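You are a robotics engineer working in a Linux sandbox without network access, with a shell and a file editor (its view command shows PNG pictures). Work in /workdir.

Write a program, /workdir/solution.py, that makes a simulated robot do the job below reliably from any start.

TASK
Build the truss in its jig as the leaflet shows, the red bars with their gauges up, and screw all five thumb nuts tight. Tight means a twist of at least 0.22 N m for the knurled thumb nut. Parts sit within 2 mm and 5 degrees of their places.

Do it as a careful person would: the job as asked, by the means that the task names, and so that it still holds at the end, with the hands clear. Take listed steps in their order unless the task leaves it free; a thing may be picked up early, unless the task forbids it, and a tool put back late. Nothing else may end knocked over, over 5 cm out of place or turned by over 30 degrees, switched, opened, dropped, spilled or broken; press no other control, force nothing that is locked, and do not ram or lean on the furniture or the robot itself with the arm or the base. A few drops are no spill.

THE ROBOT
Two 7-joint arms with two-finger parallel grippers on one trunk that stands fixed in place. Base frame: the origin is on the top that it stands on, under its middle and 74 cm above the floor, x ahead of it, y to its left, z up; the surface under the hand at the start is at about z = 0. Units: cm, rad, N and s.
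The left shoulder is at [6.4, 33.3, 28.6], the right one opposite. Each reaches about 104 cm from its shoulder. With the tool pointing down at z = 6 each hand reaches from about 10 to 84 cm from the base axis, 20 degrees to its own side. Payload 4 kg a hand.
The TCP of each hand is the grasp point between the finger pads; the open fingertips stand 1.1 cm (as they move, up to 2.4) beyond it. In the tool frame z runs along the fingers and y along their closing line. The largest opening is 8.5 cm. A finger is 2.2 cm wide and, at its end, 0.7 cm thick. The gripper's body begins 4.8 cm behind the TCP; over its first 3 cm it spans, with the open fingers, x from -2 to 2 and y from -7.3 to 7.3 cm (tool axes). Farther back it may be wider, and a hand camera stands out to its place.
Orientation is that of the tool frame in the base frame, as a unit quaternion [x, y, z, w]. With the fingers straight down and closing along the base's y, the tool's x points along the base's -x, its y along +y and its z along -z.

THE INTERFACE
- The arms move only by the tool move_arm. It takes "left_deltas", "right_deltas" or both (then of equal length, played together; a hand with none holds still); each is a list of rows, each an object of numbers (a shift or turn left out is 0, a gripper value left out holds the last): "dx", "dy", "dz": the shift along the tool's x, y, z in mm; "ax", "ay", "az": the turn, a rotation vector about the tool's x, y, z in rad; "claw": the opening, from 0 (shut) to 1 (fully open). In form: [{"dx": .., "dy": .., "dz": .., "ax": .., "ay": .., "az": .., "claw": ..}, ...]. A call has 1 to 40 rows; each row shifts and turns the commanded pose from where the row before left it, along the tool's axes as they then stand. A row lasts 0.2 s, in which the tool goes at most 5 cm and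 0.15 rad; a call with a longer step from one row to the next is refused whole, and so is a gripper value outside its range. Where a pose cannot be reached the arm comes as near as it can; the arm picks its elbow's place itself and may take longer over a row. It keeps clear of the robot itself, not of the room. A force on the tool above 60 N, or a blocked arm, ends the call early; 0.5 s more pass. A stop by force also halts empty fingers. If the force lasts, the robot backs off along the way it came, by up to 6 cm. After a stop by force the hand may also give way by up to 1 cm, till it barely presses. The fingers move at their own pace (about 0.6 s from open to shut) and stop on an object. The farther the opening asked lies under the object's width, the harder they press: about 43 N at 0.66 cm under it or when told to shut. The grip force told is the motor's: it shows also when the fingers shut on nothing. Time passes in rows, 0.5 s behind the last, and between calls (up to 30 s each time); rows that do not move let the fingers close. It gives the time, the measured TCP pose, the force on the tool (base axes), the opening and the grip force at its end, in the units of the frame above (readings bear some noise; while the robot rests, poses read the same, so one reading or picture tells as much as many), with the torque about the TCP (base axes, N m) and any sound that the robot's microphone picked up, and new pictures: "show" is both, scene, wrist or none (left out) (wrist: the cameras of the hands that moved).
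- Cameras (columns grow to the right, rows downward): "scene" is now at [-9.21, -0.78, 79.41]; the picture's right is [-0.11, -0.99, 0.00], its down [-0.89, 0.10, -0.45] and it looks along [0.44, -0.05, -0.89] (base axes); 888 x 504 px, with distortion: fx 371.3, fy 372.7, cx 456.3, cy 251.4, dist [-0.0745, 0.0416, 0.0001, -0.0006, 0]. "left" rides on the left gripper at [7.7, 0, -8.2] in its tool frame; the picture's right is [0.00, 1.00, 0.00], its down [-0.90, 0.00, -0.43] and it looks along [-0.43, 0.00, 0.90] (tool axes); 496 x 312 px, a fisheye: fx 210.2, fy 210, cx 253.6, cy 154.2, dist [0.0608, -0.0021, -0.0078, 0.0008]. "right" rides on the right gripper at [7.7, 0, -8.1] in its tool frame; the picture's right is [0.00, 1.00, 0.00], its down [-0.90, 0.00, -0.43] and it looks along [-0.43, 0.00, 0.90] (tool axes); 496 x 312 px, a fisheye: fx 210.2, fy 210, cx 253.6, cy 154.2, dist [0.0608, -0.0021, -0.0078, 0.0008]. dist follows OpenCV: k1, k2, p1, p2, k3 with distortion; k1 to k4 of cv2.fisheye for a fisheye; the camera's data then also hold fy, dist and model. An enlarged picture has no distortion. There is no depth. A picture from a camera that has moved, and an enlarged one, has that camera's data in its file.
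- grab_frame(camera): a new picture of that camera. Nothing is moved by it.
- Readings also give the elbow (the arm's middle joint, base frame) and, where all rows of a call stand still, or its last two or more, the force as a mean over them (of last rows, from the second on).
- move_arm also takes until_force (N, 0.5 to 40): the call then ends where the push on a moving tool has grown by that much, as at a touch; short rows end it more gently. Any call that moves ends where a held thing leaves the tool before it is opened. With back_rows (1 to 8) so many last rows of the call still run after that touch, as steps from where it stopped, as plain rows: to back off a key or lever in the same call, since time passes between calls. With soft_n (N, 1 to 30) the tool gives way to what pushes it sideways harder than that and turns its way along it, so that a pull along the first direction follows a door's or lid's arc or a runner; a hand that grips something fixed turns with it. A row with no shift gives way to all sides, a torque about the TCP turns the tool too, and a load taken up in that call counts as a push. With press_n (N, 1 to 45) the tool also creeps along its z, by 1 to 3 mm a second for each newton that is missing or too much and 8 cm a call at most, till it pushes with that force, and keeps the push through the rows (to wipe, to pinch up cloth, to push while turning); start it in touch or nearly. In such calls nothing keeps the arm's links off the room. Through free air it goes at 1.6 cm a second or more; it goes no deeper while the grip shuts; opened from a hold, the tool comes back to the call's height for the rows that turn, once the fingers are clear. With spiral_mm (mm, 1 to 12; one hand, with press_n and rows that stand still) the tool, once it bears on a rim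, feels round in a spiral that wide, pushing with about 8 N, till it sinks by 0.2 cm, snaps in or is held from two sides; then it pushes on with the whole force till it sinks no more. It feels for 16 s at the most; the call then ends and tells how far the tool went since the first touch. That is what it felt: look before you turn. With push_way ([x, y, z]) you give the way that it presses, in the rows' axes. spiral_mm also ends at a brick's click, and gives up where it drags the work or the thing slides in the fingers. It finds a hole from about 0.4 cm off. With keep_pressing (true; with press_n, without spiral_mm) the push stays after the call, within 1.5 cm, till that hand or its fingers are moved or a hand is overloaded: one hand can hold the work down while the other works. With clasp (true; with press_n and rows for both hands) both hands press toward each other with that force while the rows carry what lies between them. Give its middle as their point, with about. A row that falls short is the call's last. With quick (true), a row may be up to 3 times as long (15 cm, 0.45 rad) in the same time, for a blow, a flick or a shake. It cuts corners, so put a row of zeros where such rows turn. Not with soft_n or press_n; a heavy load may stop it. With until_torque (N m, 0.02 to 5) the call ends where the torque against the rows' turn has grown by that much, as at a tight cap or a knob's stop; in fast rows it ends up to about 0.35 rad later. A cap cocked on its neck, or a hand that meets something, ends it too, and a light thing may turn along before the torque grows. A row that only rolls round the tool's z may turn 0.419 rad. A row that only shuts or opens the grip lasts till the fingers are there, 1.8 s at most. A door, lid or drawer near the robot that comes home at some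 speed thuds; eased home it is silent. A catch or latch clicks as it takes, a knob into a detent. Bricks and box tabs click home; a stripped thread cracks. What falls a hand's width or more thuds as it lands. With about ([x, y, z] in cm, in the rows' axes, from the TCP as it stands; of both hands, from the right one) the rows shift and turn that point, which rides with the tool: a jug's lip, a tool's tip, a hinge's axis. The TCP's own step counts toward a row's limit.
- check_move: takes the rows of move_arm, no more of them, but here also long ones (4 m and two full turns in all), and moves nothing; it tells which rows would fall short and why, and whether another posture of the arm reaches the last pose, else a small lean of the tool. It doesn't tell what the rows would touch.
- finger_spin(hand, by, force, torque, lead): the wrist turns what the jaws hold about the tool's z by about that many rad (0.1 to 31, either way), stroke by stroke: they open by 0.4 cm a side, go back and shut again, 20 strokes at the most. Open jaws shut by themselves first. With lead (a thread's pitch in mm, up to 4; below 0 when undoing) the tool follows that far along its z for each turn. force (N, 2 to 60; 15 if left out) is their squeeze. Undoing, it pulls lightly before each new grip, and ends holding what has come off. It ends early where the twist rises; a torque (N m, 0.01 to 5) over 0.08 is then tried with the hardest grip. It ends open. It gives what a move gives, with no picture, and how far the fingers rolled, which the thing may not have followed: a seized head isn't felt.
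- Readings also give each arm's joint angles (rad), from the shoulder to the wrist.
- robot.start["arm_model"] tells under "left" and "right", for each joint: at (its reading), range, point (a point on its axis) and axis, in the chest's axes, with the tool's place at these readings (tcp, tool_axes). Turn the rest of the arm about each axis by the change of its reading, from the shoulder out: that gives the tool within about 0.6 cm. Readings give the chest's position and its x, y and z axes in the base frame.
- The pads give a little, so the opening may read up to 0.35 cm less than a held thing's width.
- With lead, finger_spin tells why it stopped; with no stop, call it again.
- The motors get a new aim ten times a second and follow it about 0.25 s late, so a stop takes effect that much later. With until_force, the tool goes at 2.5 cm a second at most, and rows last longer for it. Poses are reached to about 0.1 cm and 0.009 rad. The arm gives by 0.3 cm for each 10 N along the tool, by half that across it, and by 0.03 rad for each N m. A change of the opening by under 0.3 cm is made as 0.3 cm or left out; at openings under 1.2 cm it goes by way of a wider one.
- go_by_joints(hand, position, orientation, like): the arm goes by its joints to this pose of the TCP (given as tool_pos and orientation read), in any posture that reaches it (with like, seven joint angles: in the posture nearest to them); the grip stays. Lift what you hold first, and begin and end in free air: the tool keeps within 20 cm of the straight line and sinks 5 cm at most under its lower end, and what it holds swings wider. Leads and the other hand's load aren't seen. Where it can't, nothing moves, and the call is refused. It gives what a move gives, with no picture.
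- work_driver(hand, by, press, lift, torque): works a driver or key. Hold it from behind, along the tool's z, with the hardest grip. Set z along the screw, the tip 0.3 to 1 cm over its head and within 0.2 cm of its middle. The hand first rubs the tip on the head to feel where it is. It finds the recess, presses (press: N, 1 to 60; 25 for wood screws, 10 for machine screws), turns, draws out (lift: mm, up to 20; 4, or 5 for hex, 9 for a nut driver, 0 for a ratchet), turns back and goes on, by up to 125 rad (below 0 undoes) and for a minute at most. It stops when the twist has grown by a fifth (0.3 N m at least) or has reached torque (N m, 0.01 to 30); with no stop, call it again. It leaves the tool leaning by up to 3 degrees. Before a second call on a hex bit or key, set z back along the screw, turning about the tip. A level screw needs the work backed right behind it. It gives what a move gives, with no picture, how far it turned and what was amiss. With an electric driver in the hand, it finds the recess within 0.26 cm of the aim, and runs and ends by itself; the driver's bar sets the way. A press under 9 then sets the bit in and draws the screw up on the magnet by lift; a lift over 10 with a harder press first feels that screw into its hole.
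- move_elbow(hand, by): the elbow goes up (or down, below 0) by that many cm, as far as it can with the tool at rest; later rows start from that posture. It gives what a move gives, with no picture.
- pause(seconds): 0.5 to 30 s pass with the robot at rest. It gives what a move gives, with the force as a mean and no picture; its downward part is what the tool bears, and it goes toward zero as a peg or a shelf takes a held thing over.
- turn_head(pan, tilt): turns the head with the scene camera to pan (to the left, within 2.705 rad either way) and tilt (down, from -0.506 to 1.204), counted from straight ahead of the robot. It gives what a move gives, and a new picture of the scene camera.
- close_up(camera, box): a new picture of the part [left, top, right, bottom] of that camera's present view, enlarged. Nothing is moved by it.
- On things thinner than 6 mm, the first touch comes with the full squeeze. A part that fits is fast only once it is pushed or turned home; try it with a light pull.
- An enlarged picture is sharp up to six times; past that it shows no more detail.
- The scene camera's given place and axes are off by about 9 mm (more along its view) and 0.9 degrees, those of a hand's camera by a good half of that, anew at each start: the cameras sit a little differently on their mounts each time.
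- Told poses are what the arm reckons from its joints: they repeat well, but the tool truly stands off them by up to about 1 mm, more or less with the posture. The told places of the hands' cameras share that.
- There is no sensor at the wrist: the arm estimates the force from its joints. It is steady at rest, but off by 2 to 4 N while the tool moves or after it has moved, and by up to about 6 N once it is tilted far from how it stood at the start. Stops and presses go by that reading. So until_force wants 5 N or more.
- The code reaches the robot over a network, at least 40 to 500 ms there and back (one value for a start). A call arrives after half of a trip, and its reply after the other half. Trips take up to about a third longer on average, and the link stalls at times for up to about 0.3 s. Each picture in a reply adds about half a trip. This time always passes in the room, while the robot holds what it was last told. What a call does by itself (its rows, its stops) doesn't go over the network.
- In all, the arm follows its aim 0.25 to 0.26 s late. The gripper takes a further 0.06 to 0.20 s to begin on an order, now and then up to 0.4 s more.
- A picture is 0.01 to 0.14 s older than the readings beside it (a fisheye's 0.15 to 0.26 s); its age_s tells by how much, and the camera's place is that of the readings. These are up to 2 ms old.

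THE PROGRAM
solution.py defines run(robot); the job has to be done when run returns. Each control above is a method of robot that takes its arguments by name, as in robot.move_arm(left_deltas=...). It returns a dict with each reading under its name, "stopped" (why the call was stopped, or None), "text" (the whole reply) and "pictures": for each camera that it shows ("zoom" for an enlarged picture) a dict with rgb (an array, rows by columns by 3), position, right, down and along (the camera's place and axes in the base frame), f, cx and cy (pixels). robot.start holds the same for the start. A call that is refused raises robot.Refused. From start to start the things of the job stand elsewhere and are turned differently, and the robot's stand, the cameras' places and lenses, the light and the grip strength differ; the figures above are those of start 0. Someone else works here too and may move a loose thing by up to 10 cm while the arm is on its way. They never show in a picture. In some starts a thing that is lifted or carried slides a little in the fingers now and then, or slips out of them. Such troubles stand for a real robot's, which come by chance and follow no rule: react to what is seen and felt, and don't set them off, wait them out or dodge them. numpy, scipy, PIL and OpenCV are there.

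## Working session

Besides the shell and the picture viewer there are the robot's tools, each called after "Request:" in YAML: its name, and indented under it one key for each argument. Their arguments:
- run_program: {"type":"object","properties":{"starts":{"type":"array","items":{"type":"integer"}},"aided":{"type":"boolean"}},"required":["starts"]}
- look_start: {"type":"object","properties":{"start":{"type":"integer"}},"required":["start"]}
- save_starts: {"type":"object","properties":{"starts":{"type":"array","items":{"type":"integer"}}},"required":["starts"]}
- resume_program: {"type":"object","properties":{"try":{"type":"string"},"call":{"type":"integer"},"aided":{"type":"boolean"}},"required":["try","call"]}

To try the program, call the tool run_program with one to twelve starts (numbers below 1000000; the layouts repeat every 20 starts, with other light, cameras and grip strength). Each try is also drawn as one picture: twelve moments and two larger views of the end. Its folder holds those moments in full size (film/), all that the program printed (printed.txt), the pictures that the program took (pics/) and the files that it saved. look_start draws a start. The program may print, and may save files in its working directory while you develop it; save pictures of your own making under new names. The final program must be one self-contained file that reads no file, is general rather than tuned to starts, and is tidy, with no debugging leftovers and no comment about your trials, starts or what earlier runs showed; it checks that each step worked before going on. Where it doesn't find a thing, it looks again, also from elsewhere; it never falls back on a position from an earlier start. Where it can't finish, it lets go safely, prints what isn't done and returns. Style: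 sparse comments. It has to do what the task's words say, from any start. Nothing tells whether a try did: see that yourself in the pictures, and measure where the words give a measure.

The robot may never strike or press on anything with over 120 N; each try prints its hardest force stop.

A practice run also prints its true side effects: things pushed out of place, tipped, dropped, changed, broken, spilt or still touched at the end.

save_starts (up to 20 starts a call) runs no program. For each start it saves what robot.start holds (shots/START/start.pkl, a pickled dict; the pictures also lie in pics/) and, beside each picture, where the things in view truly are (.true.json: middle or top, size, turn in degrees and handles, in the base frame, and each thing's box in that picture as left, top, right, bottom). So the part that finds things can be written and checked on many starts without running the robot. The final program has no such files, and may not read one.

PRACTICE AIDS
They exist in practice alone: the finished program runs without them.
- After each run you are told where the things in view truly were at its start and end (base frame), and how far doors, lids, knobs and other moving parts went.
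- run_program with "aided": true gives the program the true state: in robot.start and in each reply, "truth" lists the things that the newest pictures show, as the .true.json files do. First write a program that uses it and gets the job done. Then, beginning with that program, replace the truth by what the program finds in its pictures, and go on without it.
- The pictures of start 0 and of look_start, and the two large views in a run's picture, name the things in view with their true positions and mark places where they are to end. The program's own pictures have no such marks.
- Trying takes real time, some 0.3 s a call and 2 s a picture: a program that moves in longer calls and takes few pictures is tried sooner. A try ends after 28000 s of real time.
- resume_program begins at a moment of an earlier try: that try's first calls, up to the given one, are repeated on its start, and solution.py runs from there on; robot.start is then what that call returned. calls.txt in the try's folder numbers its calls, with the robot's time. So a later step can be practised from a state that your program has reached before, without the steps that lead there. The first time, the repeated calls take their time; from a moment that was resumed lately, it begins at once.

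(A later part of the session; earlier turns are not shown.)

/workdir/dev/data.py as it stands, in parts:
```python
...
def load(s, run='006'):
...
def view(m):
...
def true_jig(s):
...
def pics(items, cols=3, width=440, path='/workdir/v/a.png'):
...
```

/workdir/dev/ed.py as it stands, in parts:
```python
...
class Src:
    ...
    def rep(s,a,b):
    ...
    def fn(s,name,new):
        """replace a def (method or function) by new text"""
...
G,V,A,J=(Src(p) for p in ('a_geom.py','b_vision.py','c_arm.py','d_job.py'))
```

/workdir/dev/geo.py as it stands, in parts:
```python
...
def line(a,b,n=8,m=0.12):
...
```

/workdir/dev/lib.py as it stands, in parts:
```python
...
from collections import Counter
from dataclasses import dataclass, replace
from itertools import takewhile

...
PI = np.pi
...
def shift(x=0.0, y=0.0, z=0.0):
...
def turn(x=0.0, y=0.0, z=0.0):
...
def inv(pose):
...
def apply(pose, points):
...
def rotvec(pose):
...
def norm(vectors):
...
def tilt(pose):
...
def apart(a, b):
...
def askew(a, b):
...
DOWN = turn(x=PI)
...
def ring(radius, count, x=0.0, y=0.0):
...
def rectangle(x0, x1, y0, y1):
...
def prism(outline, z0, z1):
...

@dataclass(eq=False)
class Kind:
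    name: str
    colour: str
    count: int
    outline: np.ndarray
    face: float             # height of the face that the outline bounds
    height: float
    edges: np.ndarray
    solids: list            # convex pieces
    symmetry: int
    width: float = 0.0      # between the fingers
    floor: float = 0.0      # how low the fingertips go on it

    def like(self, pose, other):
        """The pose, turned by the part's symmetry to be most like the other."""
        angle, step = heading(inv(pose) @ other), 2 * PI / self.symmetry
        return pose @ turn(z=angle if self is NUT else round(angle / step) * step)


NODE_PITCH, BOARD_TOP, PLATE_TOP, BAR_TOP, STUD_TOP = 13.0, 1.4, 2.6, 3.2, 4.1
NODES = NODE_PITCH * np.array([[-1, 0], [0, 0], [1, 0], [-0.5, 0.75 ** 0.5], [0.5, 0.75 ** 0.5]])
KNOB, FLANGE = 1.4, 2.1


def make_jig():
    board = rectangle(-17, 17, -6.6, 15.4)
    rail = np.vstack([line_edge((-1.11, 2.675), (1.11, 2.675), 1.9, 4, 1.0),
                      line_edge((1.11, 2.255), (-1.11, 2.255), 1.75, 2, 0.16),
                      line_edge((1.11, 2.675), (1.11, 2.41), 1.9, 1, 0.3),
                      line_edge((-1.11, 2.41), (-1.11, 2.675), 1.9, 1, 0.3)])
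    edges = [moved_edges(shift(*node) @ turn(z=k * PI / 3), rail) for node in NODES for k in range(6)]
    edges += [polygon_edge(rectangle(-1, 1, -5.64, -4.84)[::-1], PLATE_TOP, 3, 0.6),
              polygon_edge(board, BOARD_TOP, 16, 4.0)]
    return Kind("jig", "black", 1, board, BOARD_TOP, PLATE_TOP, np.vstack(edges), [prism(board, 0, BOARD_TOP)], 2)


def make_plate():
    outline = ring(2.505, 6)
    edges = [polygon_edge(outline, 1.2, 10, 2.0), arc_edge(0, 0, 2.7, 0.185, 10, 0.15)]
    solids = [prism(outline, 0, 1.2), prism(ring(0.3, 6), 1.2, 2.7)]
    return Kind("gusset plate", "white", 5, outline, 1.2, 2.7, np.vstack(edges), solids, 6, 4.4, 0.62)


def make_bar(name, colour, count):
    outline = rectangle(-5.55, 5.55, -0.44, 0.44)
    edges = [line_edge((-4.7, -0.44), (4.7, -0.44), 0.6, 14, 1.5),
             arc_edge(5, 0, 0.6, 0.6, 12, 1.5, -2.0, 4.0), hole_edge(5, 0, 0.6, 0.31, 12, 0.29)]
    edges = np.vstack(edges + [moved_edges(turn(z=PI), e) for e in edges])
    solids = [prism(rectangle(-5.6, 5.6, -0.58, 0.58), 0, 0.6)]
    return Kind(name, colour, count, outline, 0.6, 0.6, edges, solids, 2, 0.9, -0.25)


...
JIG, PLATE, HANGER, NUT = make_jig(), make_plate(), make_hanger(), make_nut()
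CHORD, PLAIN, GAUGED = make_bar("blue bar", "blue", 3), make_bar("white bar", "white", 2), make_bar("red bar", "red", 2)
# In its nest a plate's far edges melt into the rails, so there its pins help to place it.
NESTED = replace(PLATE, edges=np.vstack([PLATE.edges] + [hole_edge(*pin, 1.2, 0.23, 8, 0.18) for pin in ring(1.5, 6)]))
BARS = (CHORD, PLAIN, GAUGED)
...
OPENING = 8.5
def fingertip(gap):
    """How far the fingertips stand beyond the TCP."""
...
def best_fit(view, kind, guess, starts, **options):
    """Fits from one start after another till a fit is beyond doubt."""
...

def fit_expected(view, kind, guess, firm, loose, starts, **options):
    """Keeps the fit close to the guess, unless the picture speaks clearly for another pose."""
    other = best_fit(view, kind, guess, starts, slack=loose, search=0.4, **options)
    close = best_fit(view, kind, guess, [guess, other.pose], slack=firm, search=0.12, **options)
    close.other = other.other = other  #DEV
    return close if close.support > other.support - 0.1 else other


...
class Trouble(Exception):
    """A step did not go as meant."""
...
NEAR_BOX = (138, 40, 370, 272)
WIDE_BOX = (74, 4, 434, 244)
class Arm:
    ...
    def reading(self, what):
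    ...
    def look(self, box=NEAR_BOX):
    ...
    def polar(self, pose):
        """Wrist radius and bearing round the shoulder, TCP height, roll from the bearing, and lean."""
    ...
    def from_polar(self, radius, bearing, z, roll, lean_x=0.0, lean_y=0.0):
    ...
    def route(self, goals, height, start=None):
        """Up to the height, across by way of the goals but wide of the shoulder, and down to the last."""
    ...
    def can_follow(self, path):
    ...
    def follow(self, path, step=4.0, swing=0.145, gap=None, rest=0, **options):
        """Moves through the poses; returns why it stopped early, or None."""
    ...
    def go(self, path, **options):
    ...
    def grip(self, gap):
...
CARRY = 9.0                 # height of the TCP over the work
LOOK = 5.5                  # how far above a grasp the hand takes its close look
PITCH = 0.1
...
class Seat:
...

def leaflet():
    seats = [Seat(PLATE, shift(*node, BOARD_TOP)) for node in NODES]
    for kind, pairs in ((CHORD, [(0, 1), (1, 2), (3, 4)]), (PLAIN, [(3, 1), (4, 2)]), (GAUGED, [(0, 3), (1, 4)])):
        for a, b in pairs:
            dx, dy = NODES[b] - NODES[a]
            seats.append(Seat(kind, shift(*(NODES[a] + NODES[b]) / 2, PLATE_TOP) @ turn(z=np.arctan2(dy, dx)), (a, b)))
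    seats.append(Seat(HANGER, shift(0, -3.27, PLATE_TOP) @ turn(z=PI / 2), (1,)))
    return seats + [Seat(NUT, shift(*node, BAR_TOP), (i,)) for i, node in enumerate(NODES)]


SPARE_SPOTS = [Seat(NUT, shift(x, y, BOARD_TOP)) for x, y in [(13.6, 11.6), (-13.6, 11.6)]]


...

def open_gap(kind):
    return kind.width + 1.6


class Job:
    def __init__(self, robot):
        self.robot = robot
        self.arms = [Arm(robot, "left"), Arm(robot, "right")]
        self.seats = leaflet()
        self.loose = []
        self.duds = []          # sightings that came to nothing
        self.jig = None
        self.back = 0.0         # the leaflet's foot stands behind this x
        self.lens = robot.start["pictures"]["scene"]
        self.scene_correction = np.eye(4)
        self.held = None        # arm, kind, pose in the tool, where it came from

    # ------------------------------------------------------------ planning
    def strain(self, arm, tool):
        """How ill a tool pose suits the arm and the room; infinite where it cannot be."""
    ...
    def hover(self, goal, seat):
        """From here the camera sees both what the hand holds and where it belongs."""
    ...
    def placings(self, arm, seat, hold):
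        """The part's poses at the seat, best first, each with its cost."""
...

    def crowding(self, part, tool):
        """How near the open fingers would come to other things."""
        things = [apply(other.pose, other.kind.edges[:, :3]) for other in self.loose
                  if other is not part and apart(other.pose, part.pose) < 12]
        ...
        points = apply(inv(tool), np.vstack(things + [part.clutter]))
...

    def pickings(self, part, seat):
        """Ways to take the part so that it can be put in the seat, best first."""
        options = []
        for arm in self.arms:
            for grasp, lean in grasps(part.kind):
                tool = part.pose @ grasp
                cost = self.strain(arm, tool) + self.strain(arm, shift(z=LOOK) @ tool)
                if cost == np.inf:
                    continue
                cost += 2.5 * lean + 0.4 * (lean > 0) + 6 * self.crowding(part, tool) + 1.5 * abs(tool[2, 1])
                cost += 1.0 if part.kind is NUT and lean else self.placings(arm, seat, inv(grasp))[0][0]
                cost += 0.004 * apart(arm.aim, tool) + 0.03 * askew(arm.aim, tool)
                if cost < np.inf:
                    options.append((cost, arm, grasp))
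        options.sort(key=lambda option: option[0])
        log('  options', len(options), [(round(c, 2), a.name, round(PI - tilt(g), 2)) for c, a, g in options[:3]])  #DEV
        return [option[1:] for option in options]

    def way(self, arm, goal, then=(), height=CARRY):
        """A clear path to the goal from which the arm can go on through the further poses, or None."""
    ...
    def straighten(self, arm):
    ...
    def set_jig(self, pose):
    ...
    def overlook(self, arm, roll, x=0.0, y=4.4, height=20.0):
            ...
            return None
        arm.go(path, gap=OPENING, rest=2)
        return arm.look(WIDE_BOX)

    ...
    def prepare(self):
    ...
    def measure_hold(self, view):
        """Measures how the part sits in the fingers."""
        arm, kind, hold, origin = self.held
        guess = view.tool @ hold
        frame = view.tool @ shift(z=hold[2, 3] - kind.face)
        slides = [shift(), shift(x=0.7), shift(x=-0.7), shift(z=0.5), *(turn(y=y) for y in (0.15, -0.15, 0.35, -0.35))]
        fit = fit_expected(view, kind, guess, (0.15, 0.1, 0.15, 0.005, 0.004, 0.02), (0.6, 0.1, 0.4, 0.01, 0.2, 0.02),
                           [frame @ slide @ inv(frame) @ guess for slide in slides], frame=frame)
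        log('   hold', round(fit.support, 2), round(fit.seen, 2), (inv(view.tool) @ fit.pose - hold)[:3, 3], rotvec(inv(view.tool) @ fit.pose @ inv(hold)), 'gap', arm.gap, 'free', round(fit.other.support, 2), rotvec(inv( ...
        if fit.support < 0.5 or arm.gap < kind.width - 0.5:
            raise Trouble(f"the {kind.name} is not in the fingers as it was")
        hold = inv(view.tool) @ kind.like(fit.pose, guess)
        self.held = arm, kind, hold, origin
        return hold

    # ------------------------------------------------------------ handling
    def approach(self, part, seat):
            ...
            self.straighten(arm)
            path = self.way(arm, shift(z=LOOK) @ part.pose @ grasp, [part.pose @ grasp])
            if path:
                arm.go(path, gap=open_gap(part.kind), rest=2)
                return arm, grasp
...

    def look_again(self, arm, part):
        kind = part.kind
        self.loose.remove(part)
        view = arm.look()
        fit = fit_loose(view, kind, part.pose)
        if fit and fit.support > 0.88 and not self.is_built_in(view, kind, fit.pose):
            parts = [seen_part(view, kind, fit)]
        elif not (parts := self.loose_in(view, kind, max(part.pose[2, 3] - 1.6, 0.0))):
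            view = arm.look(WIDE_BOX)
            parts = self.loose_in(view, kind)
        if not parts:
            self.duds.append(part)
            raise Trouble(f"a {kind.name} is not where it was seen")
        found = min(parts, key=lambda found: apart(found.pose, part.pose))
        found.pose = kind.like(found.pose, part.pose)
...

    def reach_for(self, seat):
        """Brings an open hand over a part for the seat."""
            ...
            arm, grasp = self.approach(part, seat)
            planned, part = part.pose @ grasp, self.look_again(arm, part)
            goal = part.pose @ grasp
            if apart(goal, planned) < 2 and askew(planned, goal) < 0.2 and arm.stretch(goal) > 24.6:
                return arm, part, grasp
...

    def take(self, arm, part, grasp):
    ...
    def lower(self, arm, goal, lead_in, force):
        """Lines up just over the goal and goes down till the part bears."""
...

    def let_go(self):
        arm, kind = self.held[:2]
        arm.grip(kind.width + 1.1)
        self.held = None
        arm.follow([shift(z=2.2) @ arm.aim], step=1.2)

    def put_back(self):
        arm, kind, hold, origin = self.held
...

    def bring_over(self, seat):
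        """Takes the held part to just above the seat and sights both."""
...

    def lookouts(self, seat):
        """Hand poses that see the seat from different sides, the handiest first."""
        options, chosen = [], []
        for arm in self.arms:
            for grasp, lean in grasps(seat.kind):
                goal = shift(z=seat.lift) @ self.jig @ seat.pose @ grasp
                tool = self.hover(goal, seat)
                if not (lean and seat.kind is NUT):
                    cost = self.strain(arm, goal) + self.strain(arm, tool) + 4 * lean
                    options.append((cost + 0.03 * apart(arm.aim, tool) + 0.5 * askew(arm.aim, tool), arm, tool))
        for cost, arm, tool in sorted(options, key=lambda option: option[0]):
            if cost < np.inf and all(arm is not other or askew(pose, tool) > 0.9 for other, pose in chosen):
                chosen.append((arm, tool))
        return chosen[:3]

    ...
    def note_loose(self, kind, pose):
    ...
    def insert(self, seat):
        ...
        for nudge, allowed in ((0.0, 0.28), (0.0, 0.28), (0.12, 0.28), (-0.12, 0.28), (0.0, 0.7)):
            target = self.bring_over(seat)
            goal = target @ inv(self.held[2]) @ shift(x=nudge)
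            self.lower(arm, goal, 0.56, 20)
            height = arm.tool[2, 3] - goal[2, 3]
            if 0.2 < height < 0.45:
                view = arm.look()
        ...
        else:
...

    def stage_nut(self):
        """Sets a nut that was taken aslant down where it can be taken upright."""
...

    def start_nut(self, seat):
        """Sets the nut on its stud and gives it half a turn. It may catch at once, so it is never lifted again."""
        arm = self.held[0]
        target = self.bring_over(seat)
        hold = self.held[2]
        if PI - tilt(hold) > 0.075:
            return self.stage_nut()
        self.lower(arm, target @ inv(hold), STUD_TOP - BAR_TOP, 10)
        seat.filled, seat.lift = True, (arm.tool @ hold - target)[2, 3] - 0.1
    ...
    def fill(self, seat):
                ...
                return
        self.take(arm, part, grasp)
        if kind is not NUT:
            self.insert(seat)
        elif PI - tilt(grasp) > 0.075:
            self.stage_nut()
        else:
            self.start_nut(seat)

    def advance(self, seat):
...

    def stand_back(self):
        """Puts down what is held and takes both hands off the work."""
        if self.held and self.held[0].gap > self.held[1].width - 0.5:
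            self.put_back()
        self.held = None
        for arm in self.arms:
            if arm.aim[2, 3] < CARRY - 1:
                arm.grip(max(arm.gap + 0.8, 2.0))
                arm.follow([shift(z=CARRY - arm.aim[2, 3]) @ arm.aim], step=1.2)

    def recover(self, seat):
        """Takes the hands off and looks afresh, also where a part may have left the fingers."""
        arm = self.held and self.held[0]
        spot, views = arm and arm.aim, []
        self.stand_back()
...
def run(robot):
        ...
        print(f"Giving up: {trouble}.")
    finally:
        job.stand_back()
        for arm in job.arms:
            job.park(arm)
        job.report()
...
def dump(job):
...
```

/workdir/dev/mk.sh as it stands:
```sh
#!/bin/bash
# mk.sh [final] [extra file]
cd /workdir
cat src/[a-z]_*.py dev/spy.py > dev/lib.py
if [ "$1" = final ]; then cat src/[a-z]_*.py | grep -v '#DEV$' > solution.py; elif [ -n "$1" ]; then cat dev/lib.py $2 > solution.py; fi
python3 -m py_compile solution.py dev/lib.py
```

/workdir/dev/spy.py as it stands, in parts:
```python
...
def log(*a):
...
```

```bash
cd /workdir/dev && export OMP_NUM_THREADS=1 && sed -n '/^124\//,/^142\//p' ../runs/014_start42/log.txt | cut -c1-150 | grep -v -E "jig|hold|grip"; sed -n '/does not go in/,+28p' ../runs/014_start42/log.txt | grep -E "seat|look|options|hold|low|height" | cut -c1-150;  python3 -c "
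from data import *
pics([('014_start42',133),('014_start42',136),('014_start42',140)])
"; grep -B12 -A10 "not seated" ../runs/014_start49/log.txt | grep -v -E " (jig|plate) "| cut -c1-150
```

```text
124/192   found gusset plate [20.649 44.563  0.832] 0.02 1.0
124/192   options 19 [(2.5, 'left', 0.25), (2.58, 'right', 0.51), (2.62, 'right', 0.42)]
127/196    look 1.0 [20.686 44.56   0.858] [ 0.037 -0.004  0.026] [-0.01  -0.015 -0.012] 0.007
127/196    level [20.663 44.546  0.831]
134/210    pre [-0.039 -0.026  0.83 ] [-0.002 -0.005 -0.002]
135/213    low [0.021 0.014 0.41 ] [-0.004 -0.006 -0.004] [-4.4, 3.5, 18.7] [0.981, 0.681, 0.035, 1.902, 0.438, 0.586, 1.29]
136/213    height 0.69
141/219    pre [-0.017  0.024  0.852] [ 0.003 -0.001  0.005]
142/222    stop stopped in row 10 (left hand): touch []
183/283 seat 4 gusset plate
194/298   options 18 [(2.51, 'left', 0.25), (2.56, 'right', 0.51), (2.61, 'right', 0.42)]
197/302    look 1.0 [20.513 44.428  0.838] [ 0.084 -0.083  0.058] [-0.013 -0.016 -0.01 ] 0.007
203/312    hold 0.93 0.68 [ 0.06  -0.041 -0.045] [ 0.001 -0.001 -0.001] gap 4.4 free 0.93 -0.001
205/318    low [-0.046 -0.066  0.061] [ 0.003 -0.002 -0.004] [-1.1, 0.8, 11.9] [1.056, 0.684, 0.143, 1.911, 0.316, 0.55, 1.396]
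205/318    height 0.06
211/323 seat 5 blue bar
211/323   options 33 [(0.4, 'right', 0.0), (0.49, 'left', 0.0), (0.77, 'left', 0.0)]
215/335    look 0.96 [ 37.642 -15.837   1.737] [-0.355  0.179  0.459] [-0.    -0.02  -0.004] 0.012
221/343    hold 0.89 0.72 [-0.019  0.047  0.113] [0.    0.001 0.002] gap 0.89 free 0.85 0.005
300/510    low [0.104 0.05  0.07 ] [ 0.001 -0.004  0.002] [-1.5, -3.7, 12.0] [1.056, 0.813, -0.009, 1.506, 0.009, 0.824, 0.344]
300/510    height 0.07
306/516    sight 0.91 1.0 0.19 0.48 [-0.015  0.147  0.19 ] 0.112 free 0.91 0.48 of 12
306/516   straighten [1.14, -0.555, 1.374, 1.836, 0.552, 1.445, -0.675]
312/533    sight 0.88 1.0 0.2 0.53 [-0.018  0.138  0.19 ] 0.141 free 0.88 0.53 of 12
315/541    sight 0.97 1.0 0.29 0.43 [-0.019  0.258  0.16 ] 0.107 free 0.97 0.43 of 12
315/541 TROUBLE not seated 12
315/541 seat 12 load hanger
315/541   options 42 [(0.26, 'left', 0.0), (0.44, 'right', 0.0), (1.0, 'left', 0.0)]
318/543    look 0.97 [32.042 13.575  2.799] [0.033 0.224 0.199] [-0.006 -0.111 -0.013] 0.112
319/543    sight 0.97 1.0 0.3 0.4 [-0.012  0.263  0.14 ] 0.111 free 0.97 0.4 of 12
322/549   grip left 2.72 18.7 [ 0.024 -0.031  0.049] [2.6, -0.4, 3.6] [-0.157, 0.761, -0.979, 2.265, 1.044, 0.6, 0.136]
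325/551    hold 0.83 0.84 [-0.003 -0.028 -0.04 ] [0.001 0.    0.007] gap 2.72 free 0.83 0.006
```

View /workdir/v/a.png

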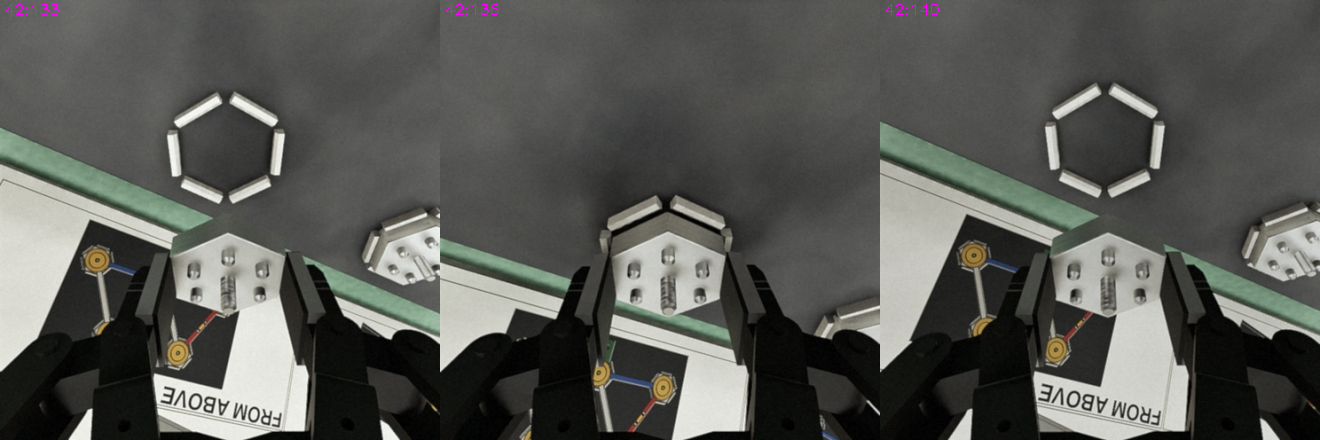

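```bash
cd /workdir && cp -r src dev/src_014 && cd dev && export OMP_NUM_THREADS=1 && python3 - <<'E'
from ed import *
G.rep("from itertools import takewhile","from itertools import product, takewhile")
G.rep('''    solids = [prism(outline, 0, 1.2), prism(ring(0.3, 6), 1.2, 2.7)]
''','''    solids = [prism(outline, 0, 1.2), prism(ring(0.27, 8), 1.2, 2.7)]
    solids += [prism(ring(0.23, 6, *pin), 1.2, 1.75) for pin in PINS]
''')
G.rep("for pin in ring(1.5, 6)]))","for pin in PINS]))")
G.rep("KNOB, FLANGE = 1.4, 2.1\n","PINS = ring(1.5, 6)\nKNOB, FLANGE = 1.4, 2.1\n")
G.rep("    solids = [prism(rectangle(-5.6, 5.6, -0.58, 0.58), 0, 0.6)]\n",
      "    solids = [prism(piece, 0, 0.6) for piece in (rectangle(-5, 5, -0.44, 0.44), ring(0.6, 16, -5), ring(0.6, 16, 5))]\n")
G.fn('grasps','''
@dataclass(eq=False)
class Grasp:
    pose: np.ndarray        # of the tool in the part's frame
    width: float
    cost: float
    direct: bool = False    # the part can go to its seat in this grip
    underhand: bool = False


def grasps(kind):
    """Grasps from the part's top, upright or leaning about the closing line."""
    count = {PLATE: 6, NUT: 12}.get(kind, 2)
    spots = (0.0, -2.3, 2.3, -3.4, 3.4) if kind in BARS else (-0.3 if kind is HANGER else 0.0,)
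    for x, lean, k in product(spots, np.arange(-6, 7) * 0.085, range(count)):
        tips = shift(x, 0, kind.floor + 1.1 * abs(np.sin(lean))) @ turn(z=2 * PI * k / count)
        yield Grasp(tips @ DOWN @ turn(y=lean) @ shift(z=-fingertip(kind.width)), kind.width,
                    2.5 * abs(lean) + 0.4 * (lean != 0) + 0.8 * abs(x - spots[0]),
                    direct=abs(x) < 3 and not (lean and kind is NUT))


def underhand_grasps(kind):
    """Grasps from a part's side or underside that leave room for the other hand to take it from the top."""
    if kind in BARS:
        leans = np.arange(-2, 3) * 0.17
        frames = [(shift(x, 0, 0.3) @ turn(x=roll) @ turn(z=spin), 0.6 if roll else 0.9, 0.4)
                  for x, roll, spin in product((-3.4, -2.3, 2.3, 3.4), (-PI / 2, 0, PI / 2), (0, PI))]
    else:
        count, leans = {PLATE: 6, NUT: 24}.get(kind, 2), np.arange(-9, 10) * 0.17
        frames = [(shift(z=kind.face / 2) @ turn(z=PI / 2 + 2 * PI * k / count), np.ptp(kind.outline[:, 0]), 0.55)
                  for k in range(count)]
    for (frame, width, depth), lean in product(frames, leans):
        pose = frame @ turn(y=lean) @ shift(z=depth - fingertip(width))
        if pose[2, 0] < 0.6:
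            yield Grasp(pose, width, 1.5 * abs(lean) + 0.1 * abs(frame[0, 3]), underhand=True)
''')

J.rep('''def leaflet():''','''@dataclass(eq=False)
class Held:
    arm: Arm
    kind: Kind
    pose: np.ndarray        # in the tool's frame
    width: float
    bumped: bool = False


def leaflet():''')
J.rep('''SPARE_SPOTS = [Seat(NUT, shift(x, y, BOARD_TOP)) for x, y in [(13.6, 11.6), (-13.6, 11.6)]]
''','''def spare_spots(kind):
    x, y = (8.5, -4.9) if kind in BARS else (13.6, 11.6)
    return [Seat(kind, shift(side * x, y, BOARD_TOP) @ turn(z=angle))
            for side in (1, -1) for angle in (np.arange(6) * PI / 3 if kind is HANGER else [0.0])]
''')
J.fn('open_gap','''
def cheapest(options):
    """The options of finite cost, best first, without their costs."""
    return [option[1:] for option in sorted(options, key=lambda option: option[0]) if option[0] < np.inf]
''')
J.rep("LOOK = 5.5 ","PLAY = 1.6                  # how much wider than a part the fingers open\nLOOK = 5.5 ")
J.rep("        self.held = None        # arm, kind, pose in the tool, where it came from\n","        self.held = None\n")
J.fn('crowding','''
    def obstacles(self, part):
        """Points on the things round the part."""
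        things = [(other.kind, other.pose) for other in self.loose if other is not part]
        things += [(seat.kind, self.jig @ seat.pose) for seat in self.seats if seat.filled] + [(JIG, self.jig)]
        points = np.vstack([apply(pose, np.vstack([kind.edges[:, :3], *kind.solids])) for kind, pose in things])
        return np.vstack([points[norm(points - part.pose[:3, 3]) < 8], part.clutter])
''')
J.rep('''class Job:
''','''def crowding(obstacles, tool, width):
    """How near the open fingers would come to other things, or how far into them."""
    points = apply(inv(tool), obstacles)
    points = np.abs(points[points[:, 2] < fingertip(width), :2])
    outside = points[points[:, 1] > width / 2] - (1.1, (width + PLAY) / 2 + 0.8)
    return (0.6 - norm(np.maximum(outside, 0)) - np.minimum(outside.max(1), 0)).max(initial=0.0)


class Job:
''')
J.fn('pickings','''
    def pickings(self, part, seat):
        """Ways to take the part, best first; the best let it go straight to the seat."""
        options, obstacles = [], self.obstacles(part)
        for arm, grasp in product(self.arms, [*grasps(part.kind), *underhand_grasps(part.kind)]):
            tool = part.pose @ grasp.pose
            slant = PI - tilt(tool)
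            if slant > 0.8:
                continue
            cost = grasp.cost + self.strain(arm, tool) + self.strain(arm, shift(z=LOOK) @ tool)
            if cost < np.inf:
                cost += 6 * crowding(obstacles, tool, grasp.width) + (5 if grasp.underhand else 1.5) * abs(tool[2, 1])
                cost += self.placings(arm, seat, inv(grasp.pose))[0][0] if grasp.direct else 1.0 + 2 * slant ** 2
                options.append((cost + 0.004 * apart(arm.aim, tool) + 0.03 * askew(arm.aim, tool), arm, grasp))
        log('  options', len(options), [(round(c, 2), a.name, round(PI - tilt(g.pose), 2), round(g.cost, 2)) for c, a, g in sorted(options, key=lambda o: o[0])[:3]])  #DEV
        return cheapest(options)
''')
J.rep('''        arm, kind, hold, origin = self.held
        guess = view.tool @ hold
''','''        arm, kind, hold = self.held.arm, self.held.kind, self.held.pose
        guess = view.tool @ hold
''')
J.rep('''[frame @ slide @ inv(frame) @ guess for slide in slides], frame=frame)''','''[frame @ slide @ inv(frame) @ guess for slide in slides],
                           0.02 if self.held.bumped else 0.08, frame=frame)''')
J.rep('''        hold = inv(view.tool) @ kind.like(fit.pose, guess)
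        self.held = arm, kind, hold, origin
        return hold
''','''        self.held.pose = inv(view.tool) @ kind.like(fit.pose, guess)
        return self.held.pose
''')
V.rep("def fit_expected(view, kind, guess, firm, loose, starts, **options):","def fit_expected(view, kind, guess, firm, loose, starts, margin=0.1, **options):")
V.rep("other.support - 0.1 else","other.support - margin else")
J.rep('''            path = self.way(arm, shift(z=LOOK) @ part.pose @ grasp, [part.pose @ grasp])
            if path:
                arm.go(path, gap=open_gap(part.kind), rest=2)''','''            if path := self.way(arm, shift(z=LOOK) @ part.pose @ grasp.pose, [part.pose @ grasp.pose]):
                arm.go(path, gap=grasp.width + PLAY, rest=2)''')
J.rep('''            planned, part = part.pose @ grasp, self.look_again(arm, part)
            goal = part.pose @ grasp
''','''            planned, part = part.pose @ grasp.pose, self.look_again(arm, part)
            goal = part.pose @ grasp.pose
''')
J.fn('take','''
    def close_on(self, arm, kind, pose, grasp):
        goal = pose @ grasp.pose
        arm.go([goal @ shift(z=-3.2) if grasp.underhand else pose @ shift(z=2.8) @ grasp.pose])
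        if arm.follow([goal], step=0.45, until_force=9):
            if norm((arm.tool - goal)[:3, 3]) > 0.42:
                raise Trouble(f"the fingers met something beside a {kind.name}")
            arm.follow([arm.aim @ shift(z=-0.12)])
        arm.grip(grasp.width - 0.9)
        log('  grip', arm.name, arm.gap, arm.reading('gripper_force'), (inv(goal) @ arm.tool)[:3, 3], arm.reading('force'), arm.reading('joint angles'))  #DEV
        if not -0.45 < arm.gap - grasp.width < 0.3:
            raise Trouble(f"the fingers did not close on a {kind.name}")
        return Held(arm, kind, inv(arm.aim) @ pose, grasp.width)

    def meetings(self, taker):
        """Poses for the held part in mid-air, each with the other hand's grasp from its top, best first."""
        giver, kind, hold = self.held.arm, self.held.kind, self.held.pose
        given, options = inv(hold), []
        for grasp in grasps(kind):
            taken = grasp.pose
            clear = abs(given[0, 3] - taken[0, 3]) > 4.1 if kind in BARS else abs(given[:3, 1] @ taken[:3, 1]) < 0.3
            if not clear or PI - tilt(taken) > 0.01:
                continue
            half = np.arccos(np.clip(given[:3, 2] @ taken[:3, 2], -1, 1)) / 2
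            facing = [(0, -arm.side * np.sin(half), -np.cos(half)) for arm in (giver, taker)]
            pose = np.eye(4)
            pose[:3, :3] = Rotation.align_vectors(facing + [(1, 0, 0)], [given[:3, 2], taken[:3, 2], given[:3, 0]],
                                                  [1, 1, 0.05])[0].as_matrix()
            for x, yaw, swing in product((34, 39), (0, -0.4, 0.4), (0, -0.5, 0.5)):
                place = shift(x, 0, 26 - 14 * np.cos(half)) @ turn(z=yaw) @ turn(y=swing) @ pose
                cost = self.strain(giver, place @ given) + self.strain(taker, place @ taken)
                cost += self.strain(taker, place @ shift(z=LOOK) @ taken) + grasp.cost + abs(yaw) + abs(swing)
                options.append((cost, place, grasp))
        return cheapest(options)

    def hand_over(self):
        """Passes a part that was taken from below to the other hand, which gets it right way up."""
        giver, kind = self.held.arm, self.held.kind
        taker = next(arm for arm in self.arms if arm is not giver)
        self.straighten(taker)
        for place, grasp in self.meetings(taker)[:12]:
            offer = giver.route([place @ inv(self.held.pose)], 15.0)
            fetch = taker.route([place @ shift(z=LOOK) @ grasp.pose], 15.0)
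            if giver.can_follow(offer) and taker.can_follow(fetch + [place @ grasp.pose]):
                break
        else:
            raise Trouble(f"the hands cannot meet to turn a {kind.name} over")
        giver.go(offer, step=3.0, rest=2)
        taker.go(fetch, gap=grasp.width + PLAY, rest=2)
        starts = [place] + [place @ turn(*tip) for tip in ring(0.2, 4)]
        fit = best_fit(taker.look(), kind, place, starts, slack=(0.5, 0.5, 0.3, 0.03 if kind in BARS else 0.1, 0.1, 0.1))
        log('   offered', round(fit.support, 2), round(fit.seen, 2), (inv(place) @ fit.pose)[:3, 3], rotvec(inv(place) @ fit.pose), giver.reading('joint angles'), taker.reading('joint angles'))  #DEV
        if fit.support < 0.45:
            raise Trouble(f"the {kind.name} is not in the fingers as it was")
        self.held = self.close_on(taker, kind, kind.like(fit.pose, place), grasp)
        giver.grip(giver.gap + PLAY)
        for arm in (giver, taker):
            arm.go([arm.aim @ shift(z=-5)], step=1.5)
''')
J.fn('let_go','''
    def let_go(self):
        arm = self.held.arm
        arm.grip(self.held.width + 1.1)
        self.held = None
        arm.follow([shift(z=2.2) @ arm.aim], step=1.2)
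''')
J.fn('put_back','''
    def set_down(self):
        """Lays the held part on a spare spot of the jig, where it can be taken afresh."""
        arm, kind, upright = self.held.arm, self.held.kind, DOWN @ shift(z=-3)
        hold = self.held.pose if PI - tilt(self.held.pose) < 0.8 else upright
        options = []
        for spot in spare_spots(kind):
            cost, place = self.placings(arm, spot, hold)[0]
            cost += min(9, *(self.placings(other, spot, upright)[0][0] for other in self.arms))
            cost += 20 * any(apart(part.pose, place) < 5.5 for part in self.loose) + 0.02 * apart(place, arm.aim)
            options.append((cost, place))
        for place, in cheapest(options):
            goal = place @ inv(hold)
            if path := self.way(arm, shift(z=2.5) @ goal, [goal]):
                arm.follow(path, step=3.0, rest=2)
                break
        if arm.gap < self.held.width - 0.5:
            raise Trouble(f"the {kind.name} has left the fingers")
        arm.follow([shift(z=2.0 - arm.aim[2, 3]) @ arm.aim], step=0.25, until_force=7)
        log('   set down', (arm.tool @ self.held.pose)[:3, 3], round(tilt(arm.tool @ self.held.pose), 2))  #DEV
        self.note_loose(kind, arm.tool @ self.held.pose)
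        self.let_go()
''')
J.fn('stage_nut','')
J.rep('''        arm, kind = self.held[:2]
        for _ in range(3):
            hold = self.held[2]
''','''        arm, kind = self.held.arm, self.held.kind
        for _ in range(3):
            hold = self.held.pose
''')
J.fn('lookouts','''
    def lookouts(self, seat):
        """Hand poses that see the seat from different sides, the handiest first."""
        options, chosen = [], []
        for arm, grasp in product(self.arms, [grasp for grasp in grasps(seat.kind) if grasp.direct]):
            goal = shift(z=seat.lift) @ self.jig @ seat.pose @ grasp.pose
            tool = self.hover(goal, seat)
            cost = self.strain(arm, goal) + self.strain(arm, tool) + grasp.cost
            options.append((cost + 0.03 * apart(arm.aim, tool) + 0.5 * askew(arm.aim, tool), arm, tool))
        for arm, tool in cheapest(options):
            if all(arm is not other or askew(pose, tool) > 0.9 for other, pose in chosen):
                chosen.append((arm, tool))
        return chosen[:3]
''')
J.rep('''        arm, kind = self.held[:2]
        # The fingertips''','''        arm, kind = self.held.arm, self.held.kind
        # The fingertips''')
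J.rep('''            goal = target @ inv(self.held[2]) @ shift(x=nudge)
            self.lower(arm, goal, 0.56, 20)
''','''            goal = target @ inv(self.held.pose) @ shift(x=nudge)
            self.lower(arm, goal, 0.56, 20)
            self.held.bumped = True
''')
J.rep('''        arm = self.held[0]
        target = self.bring_over(seat)
        hold = self.held[2]
        if PI - tilt(hold) > 0.075:
            return self.stage_nut()
''','''        target = self.bring_over(seat)
        arm, hold = self.held.arm, self.held.pose
        if PI - tilt(hold) > 0.075:
            return self.set_down()
''')
J.rep('''        self.take(arm, part, grasp)
        if kind is not NUT:
            self.insert(seat)
        elif PI - tilt(grasp) > 0.075:
            self.stage_nut()
        else:
            self.start_nut(seat)
''','''        self.loose.remove(part)
        self.held = self.close_on(arm, kind, part.pose, grasp)
        sabotage(self, seat, grasp)  #DEV
        if grasp.underhand:
            self.hand_over()
        if not grasp.direct:
            self.set_down()
        elif kind is NUT:
            self.start_nut(seat)
        else:
            self.insert(seat)
''')
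J.fn('stand_back','''
    def stand_back(self):
        """Takes the empty hands off the work and puts down what is held."""
        if self.held and self.held.arm.gap < self.held.width - 0.5:
            self.held = None
        for arm in self.arms:
            if arm is not (self.held and self.held.arm) and (arm.aim[2, 3] < CARRY - 1 or PI - tilt(arm.aim) > 0.7):
                arm.grip(max(arm.gap + 0.8, 2.0))
                arm.follow([arm.aim @ shift(z=-4.5)], step=1.2)
        if self.held:
            self.set_down()
''')
J.rep("        arm = self.held and self.held[0]\n","        arm = self.held and self.held.arm\n")
J.rep('''        arm.go(path, gap=OPENING, rest=2)
        return arm.look(WIDE_BOX)''','''        arm.go(path, gap=None if self.held else OPENING, rest=2)
        return arm.look(WIDE_BOX)''')
J.rep('''    finally:
        job.stand_back()
        for''','''    finally:
        with suppress(Trouble):
            job.stand_back()
        for''')
G.rep("from dataclasses import","from contextlib import suppress\nfrom dataclasses import")
open('spy.py','a').write("def sabotage(job, seat, grasp): pass\n")
E
./mk.sh; grep -n "held\[" ../src/*.py; grep -n "open_gap\|put_back\|stage_nut" ../src/*.py
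```

```text
(no output)
```

```bash
cd /workdir/dev && export OMP_NUM_THREADS=1 && cat > x_drop.py <<'E'


_rng=np.random.default_rng()
def toss(job, far=0.35):
    """lets the held part fall, turned, somewhere over the work"""
    arm=job.held.arm
    for _ in range(300):
        p=apply(job.jig,[_rng.uniform(-15,15),_rng.uniform(-3,13),0]) if _rng.random()>far else arm.aim[:3,3]+_rng.uniform(-4,4,3)
        if job.held.kind in BARS: lean=turn(x=_rng.choice([-1,1])*_rng.uniform(0.5,1.3))@turn(y=_rng.uniform(-.2,.2))
        else: lean=turn(y=-_rng.uniform(0.9,1.35))
        goal=shift(p[0],p[1],10.0)@turn(z=_rng.uniform(-PI,PI))@DOWN@lean
        if p[0]<job.back-7 and p[0]>15 and job.strain(arm,goal)<3 and (path:=job.way(arm,goal,height=12)): break
    arm.go(path)
    arm.follow([goal],gap=min(OPENING,job.held.width+3),rest=3); arm.grip(0)
    return goal
def _build(self):
    self.prepare()
    for i,k in ((0,0),(5,0),(10,1),(13,0)):
      seat=self.seats[i]; kind=seat.kind; log('seat',i,'reverse')
      try:
        arm,part,grasp=self.reach_for(seat); other=[a for a in self.arms if a is not arm][0]
        U=list(underhand_grasps(kind))
        if kind in BARS:
            grasp=min((g for g in grasps(kind) if 2<abs(g.pose[0,3])<3 and PI-tilt(g.pose)<.01),key=lambda g:askew(g.pose,grasp.pose))
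            U=[u for u in U if u.width==(0.6,0.9)[k] and u.cost<0.24 and u.pose[0,3]*grasp.pose[0,3]<0]
        else: U=[u for u in U if abs(u.cost-(0.51 if kind is PLATE else 1.02))<.01 and abs(u.pose[:3,1]@grasp.pose[:3,1])<.05]
        mine=self.held=self.close_on(arm,kind,part.pose,grasp); self.loose.remove(part); plan=None
        for u in U:
            self.held=Held(other,kind,inv(u.pose),u.width)
            for place,g in [m for m in self.meetings(arm) if askew(m[1].pose,grasp.pose)<.6][:4]:
                a,b=arm.route([place@grasp.pose],15),other.route([place@u.pose@shift(z=-6)],15)
                if not plan and arm.can_follow(a) and other.can_follow(b+[place@u.pose]): plan=a,b,place,u
        self.held=mine
        if not plan: raise Trouble('no plan')
        a,b,place,u=plan; arm.go(a); other.go(b,gap=u.width+PLAY,rest=2); other.look()
        self.held=self.close_on(other,kind,place,u); self.robot.grab_frame(camera='scene'); arm.grip(arm.gap+PLAY); arm.go([arm.aim@shift(z=-6)])
        other.go(self.way(other,other.from_polar(36,-0.3*other.side,12,0)))
        self.hand_over(); self.set_down()
        if kind is PLATE or kind is CHORD: self.fill(seat)
        if kind is PLATE:
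            for s in self.seats[1:3]: self.fill(s)
      except Trouble as t:
        log('TROUBLE',t); self.stand_back()
    for i in (3,13,6,8,10,12,13,3,8,13,10,13,6,3):
        seat=self.seats[i]; log('seat',i,'toss'); dump(self)
        try:
            if not any(p.kind is seat.kind for p in self.loose): continue
            arm,part,grasp=self.reach_for(seat); self.loose.remove(part); self.held=self.close_on(arm,seat.kind,part.pose,grasp)
            g=toss(self); p=(g@self.held.pose)[:3,3]; self.held=None
            bearing=np.arctan2(*(p-arm.shoulder)[1::-1])
            for roll,z in ((0,17),(-1.1,11),(1.1,11)):
                r,*rest=arm.polar(shift(p[0],p[1],z)@turn(z=bearing+roll)@DOWN@shift(x=-1.5))
                if path:=self.way(arm,arm.from_polar(np.clip(r,26,62),*rest)):
                    arm.go(path,gap=OPENING,rest=2); arm.look(WIDE_BOX if z>15 else NEAR_BOX); log('  tossed',i,z,p)
        except Trouble as t:
            log('TROUBLE',t); self.stand_back()
Job.build=_build
E
./mk.sh dev dev/x_drop.py; cat > t_meet.py <<'E'
from data import *
import types
st=pickle.load(open('../shots/1/start.pkl','rb'))
j=Job(types.SimpleNamespace(start=st)); j.set_jig(true_jig(1))
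for kind in (PLATE,NUT,CHORD,HANGER):
    U=list(underhand_grasps(kind)); bad=0; t=time.time(); S=U[::max(1,len(U)//23)]
    for u in S:
        for a,b in (j.arms,j.arms[::-1]):
            j.held=Held(a,kind,inv(u.pose),u.width); M=j.meetings(b); bad+=not M
    p,g=M[0]
    print(kind.name,len(U),'bad',bad,'of',2*len(S),(time.time()-t)/2/len(S),a.polar(p@u.pose),b.polar(p@g.pose))
E
python3 t_meet.py
```

```text
gusset plate 78 bad 0 of 52 0.015275831405933086 [28.11   0.238 19.33  -1.753  0.944 -0.253] [26.676 -0.192 19.704  0.177 -0.946 -0.248]
thumb nut 312 bad 0 of 48 0.02478698392709096 [35.763  0.045 22.893  1.237  1.332  0.054] [36.253 -0.007 23.15   0.021 -1.327  0.122]
blue bar 120 bad 0 of 48 0.028433213631312054 [27.016  0.408 16.921 -0.408  0.721 -0.312] [31.823 -0.324 18.163 -0.016 -0.745 -0.25 ]
load hanger 26 bad 0 of 52 0.013155134824606089 [29.587  0.337 17.57  -1.859  0.76  -0.269] [28.089 -0.324 17.994  0.341 -0.746 -0.309]
```

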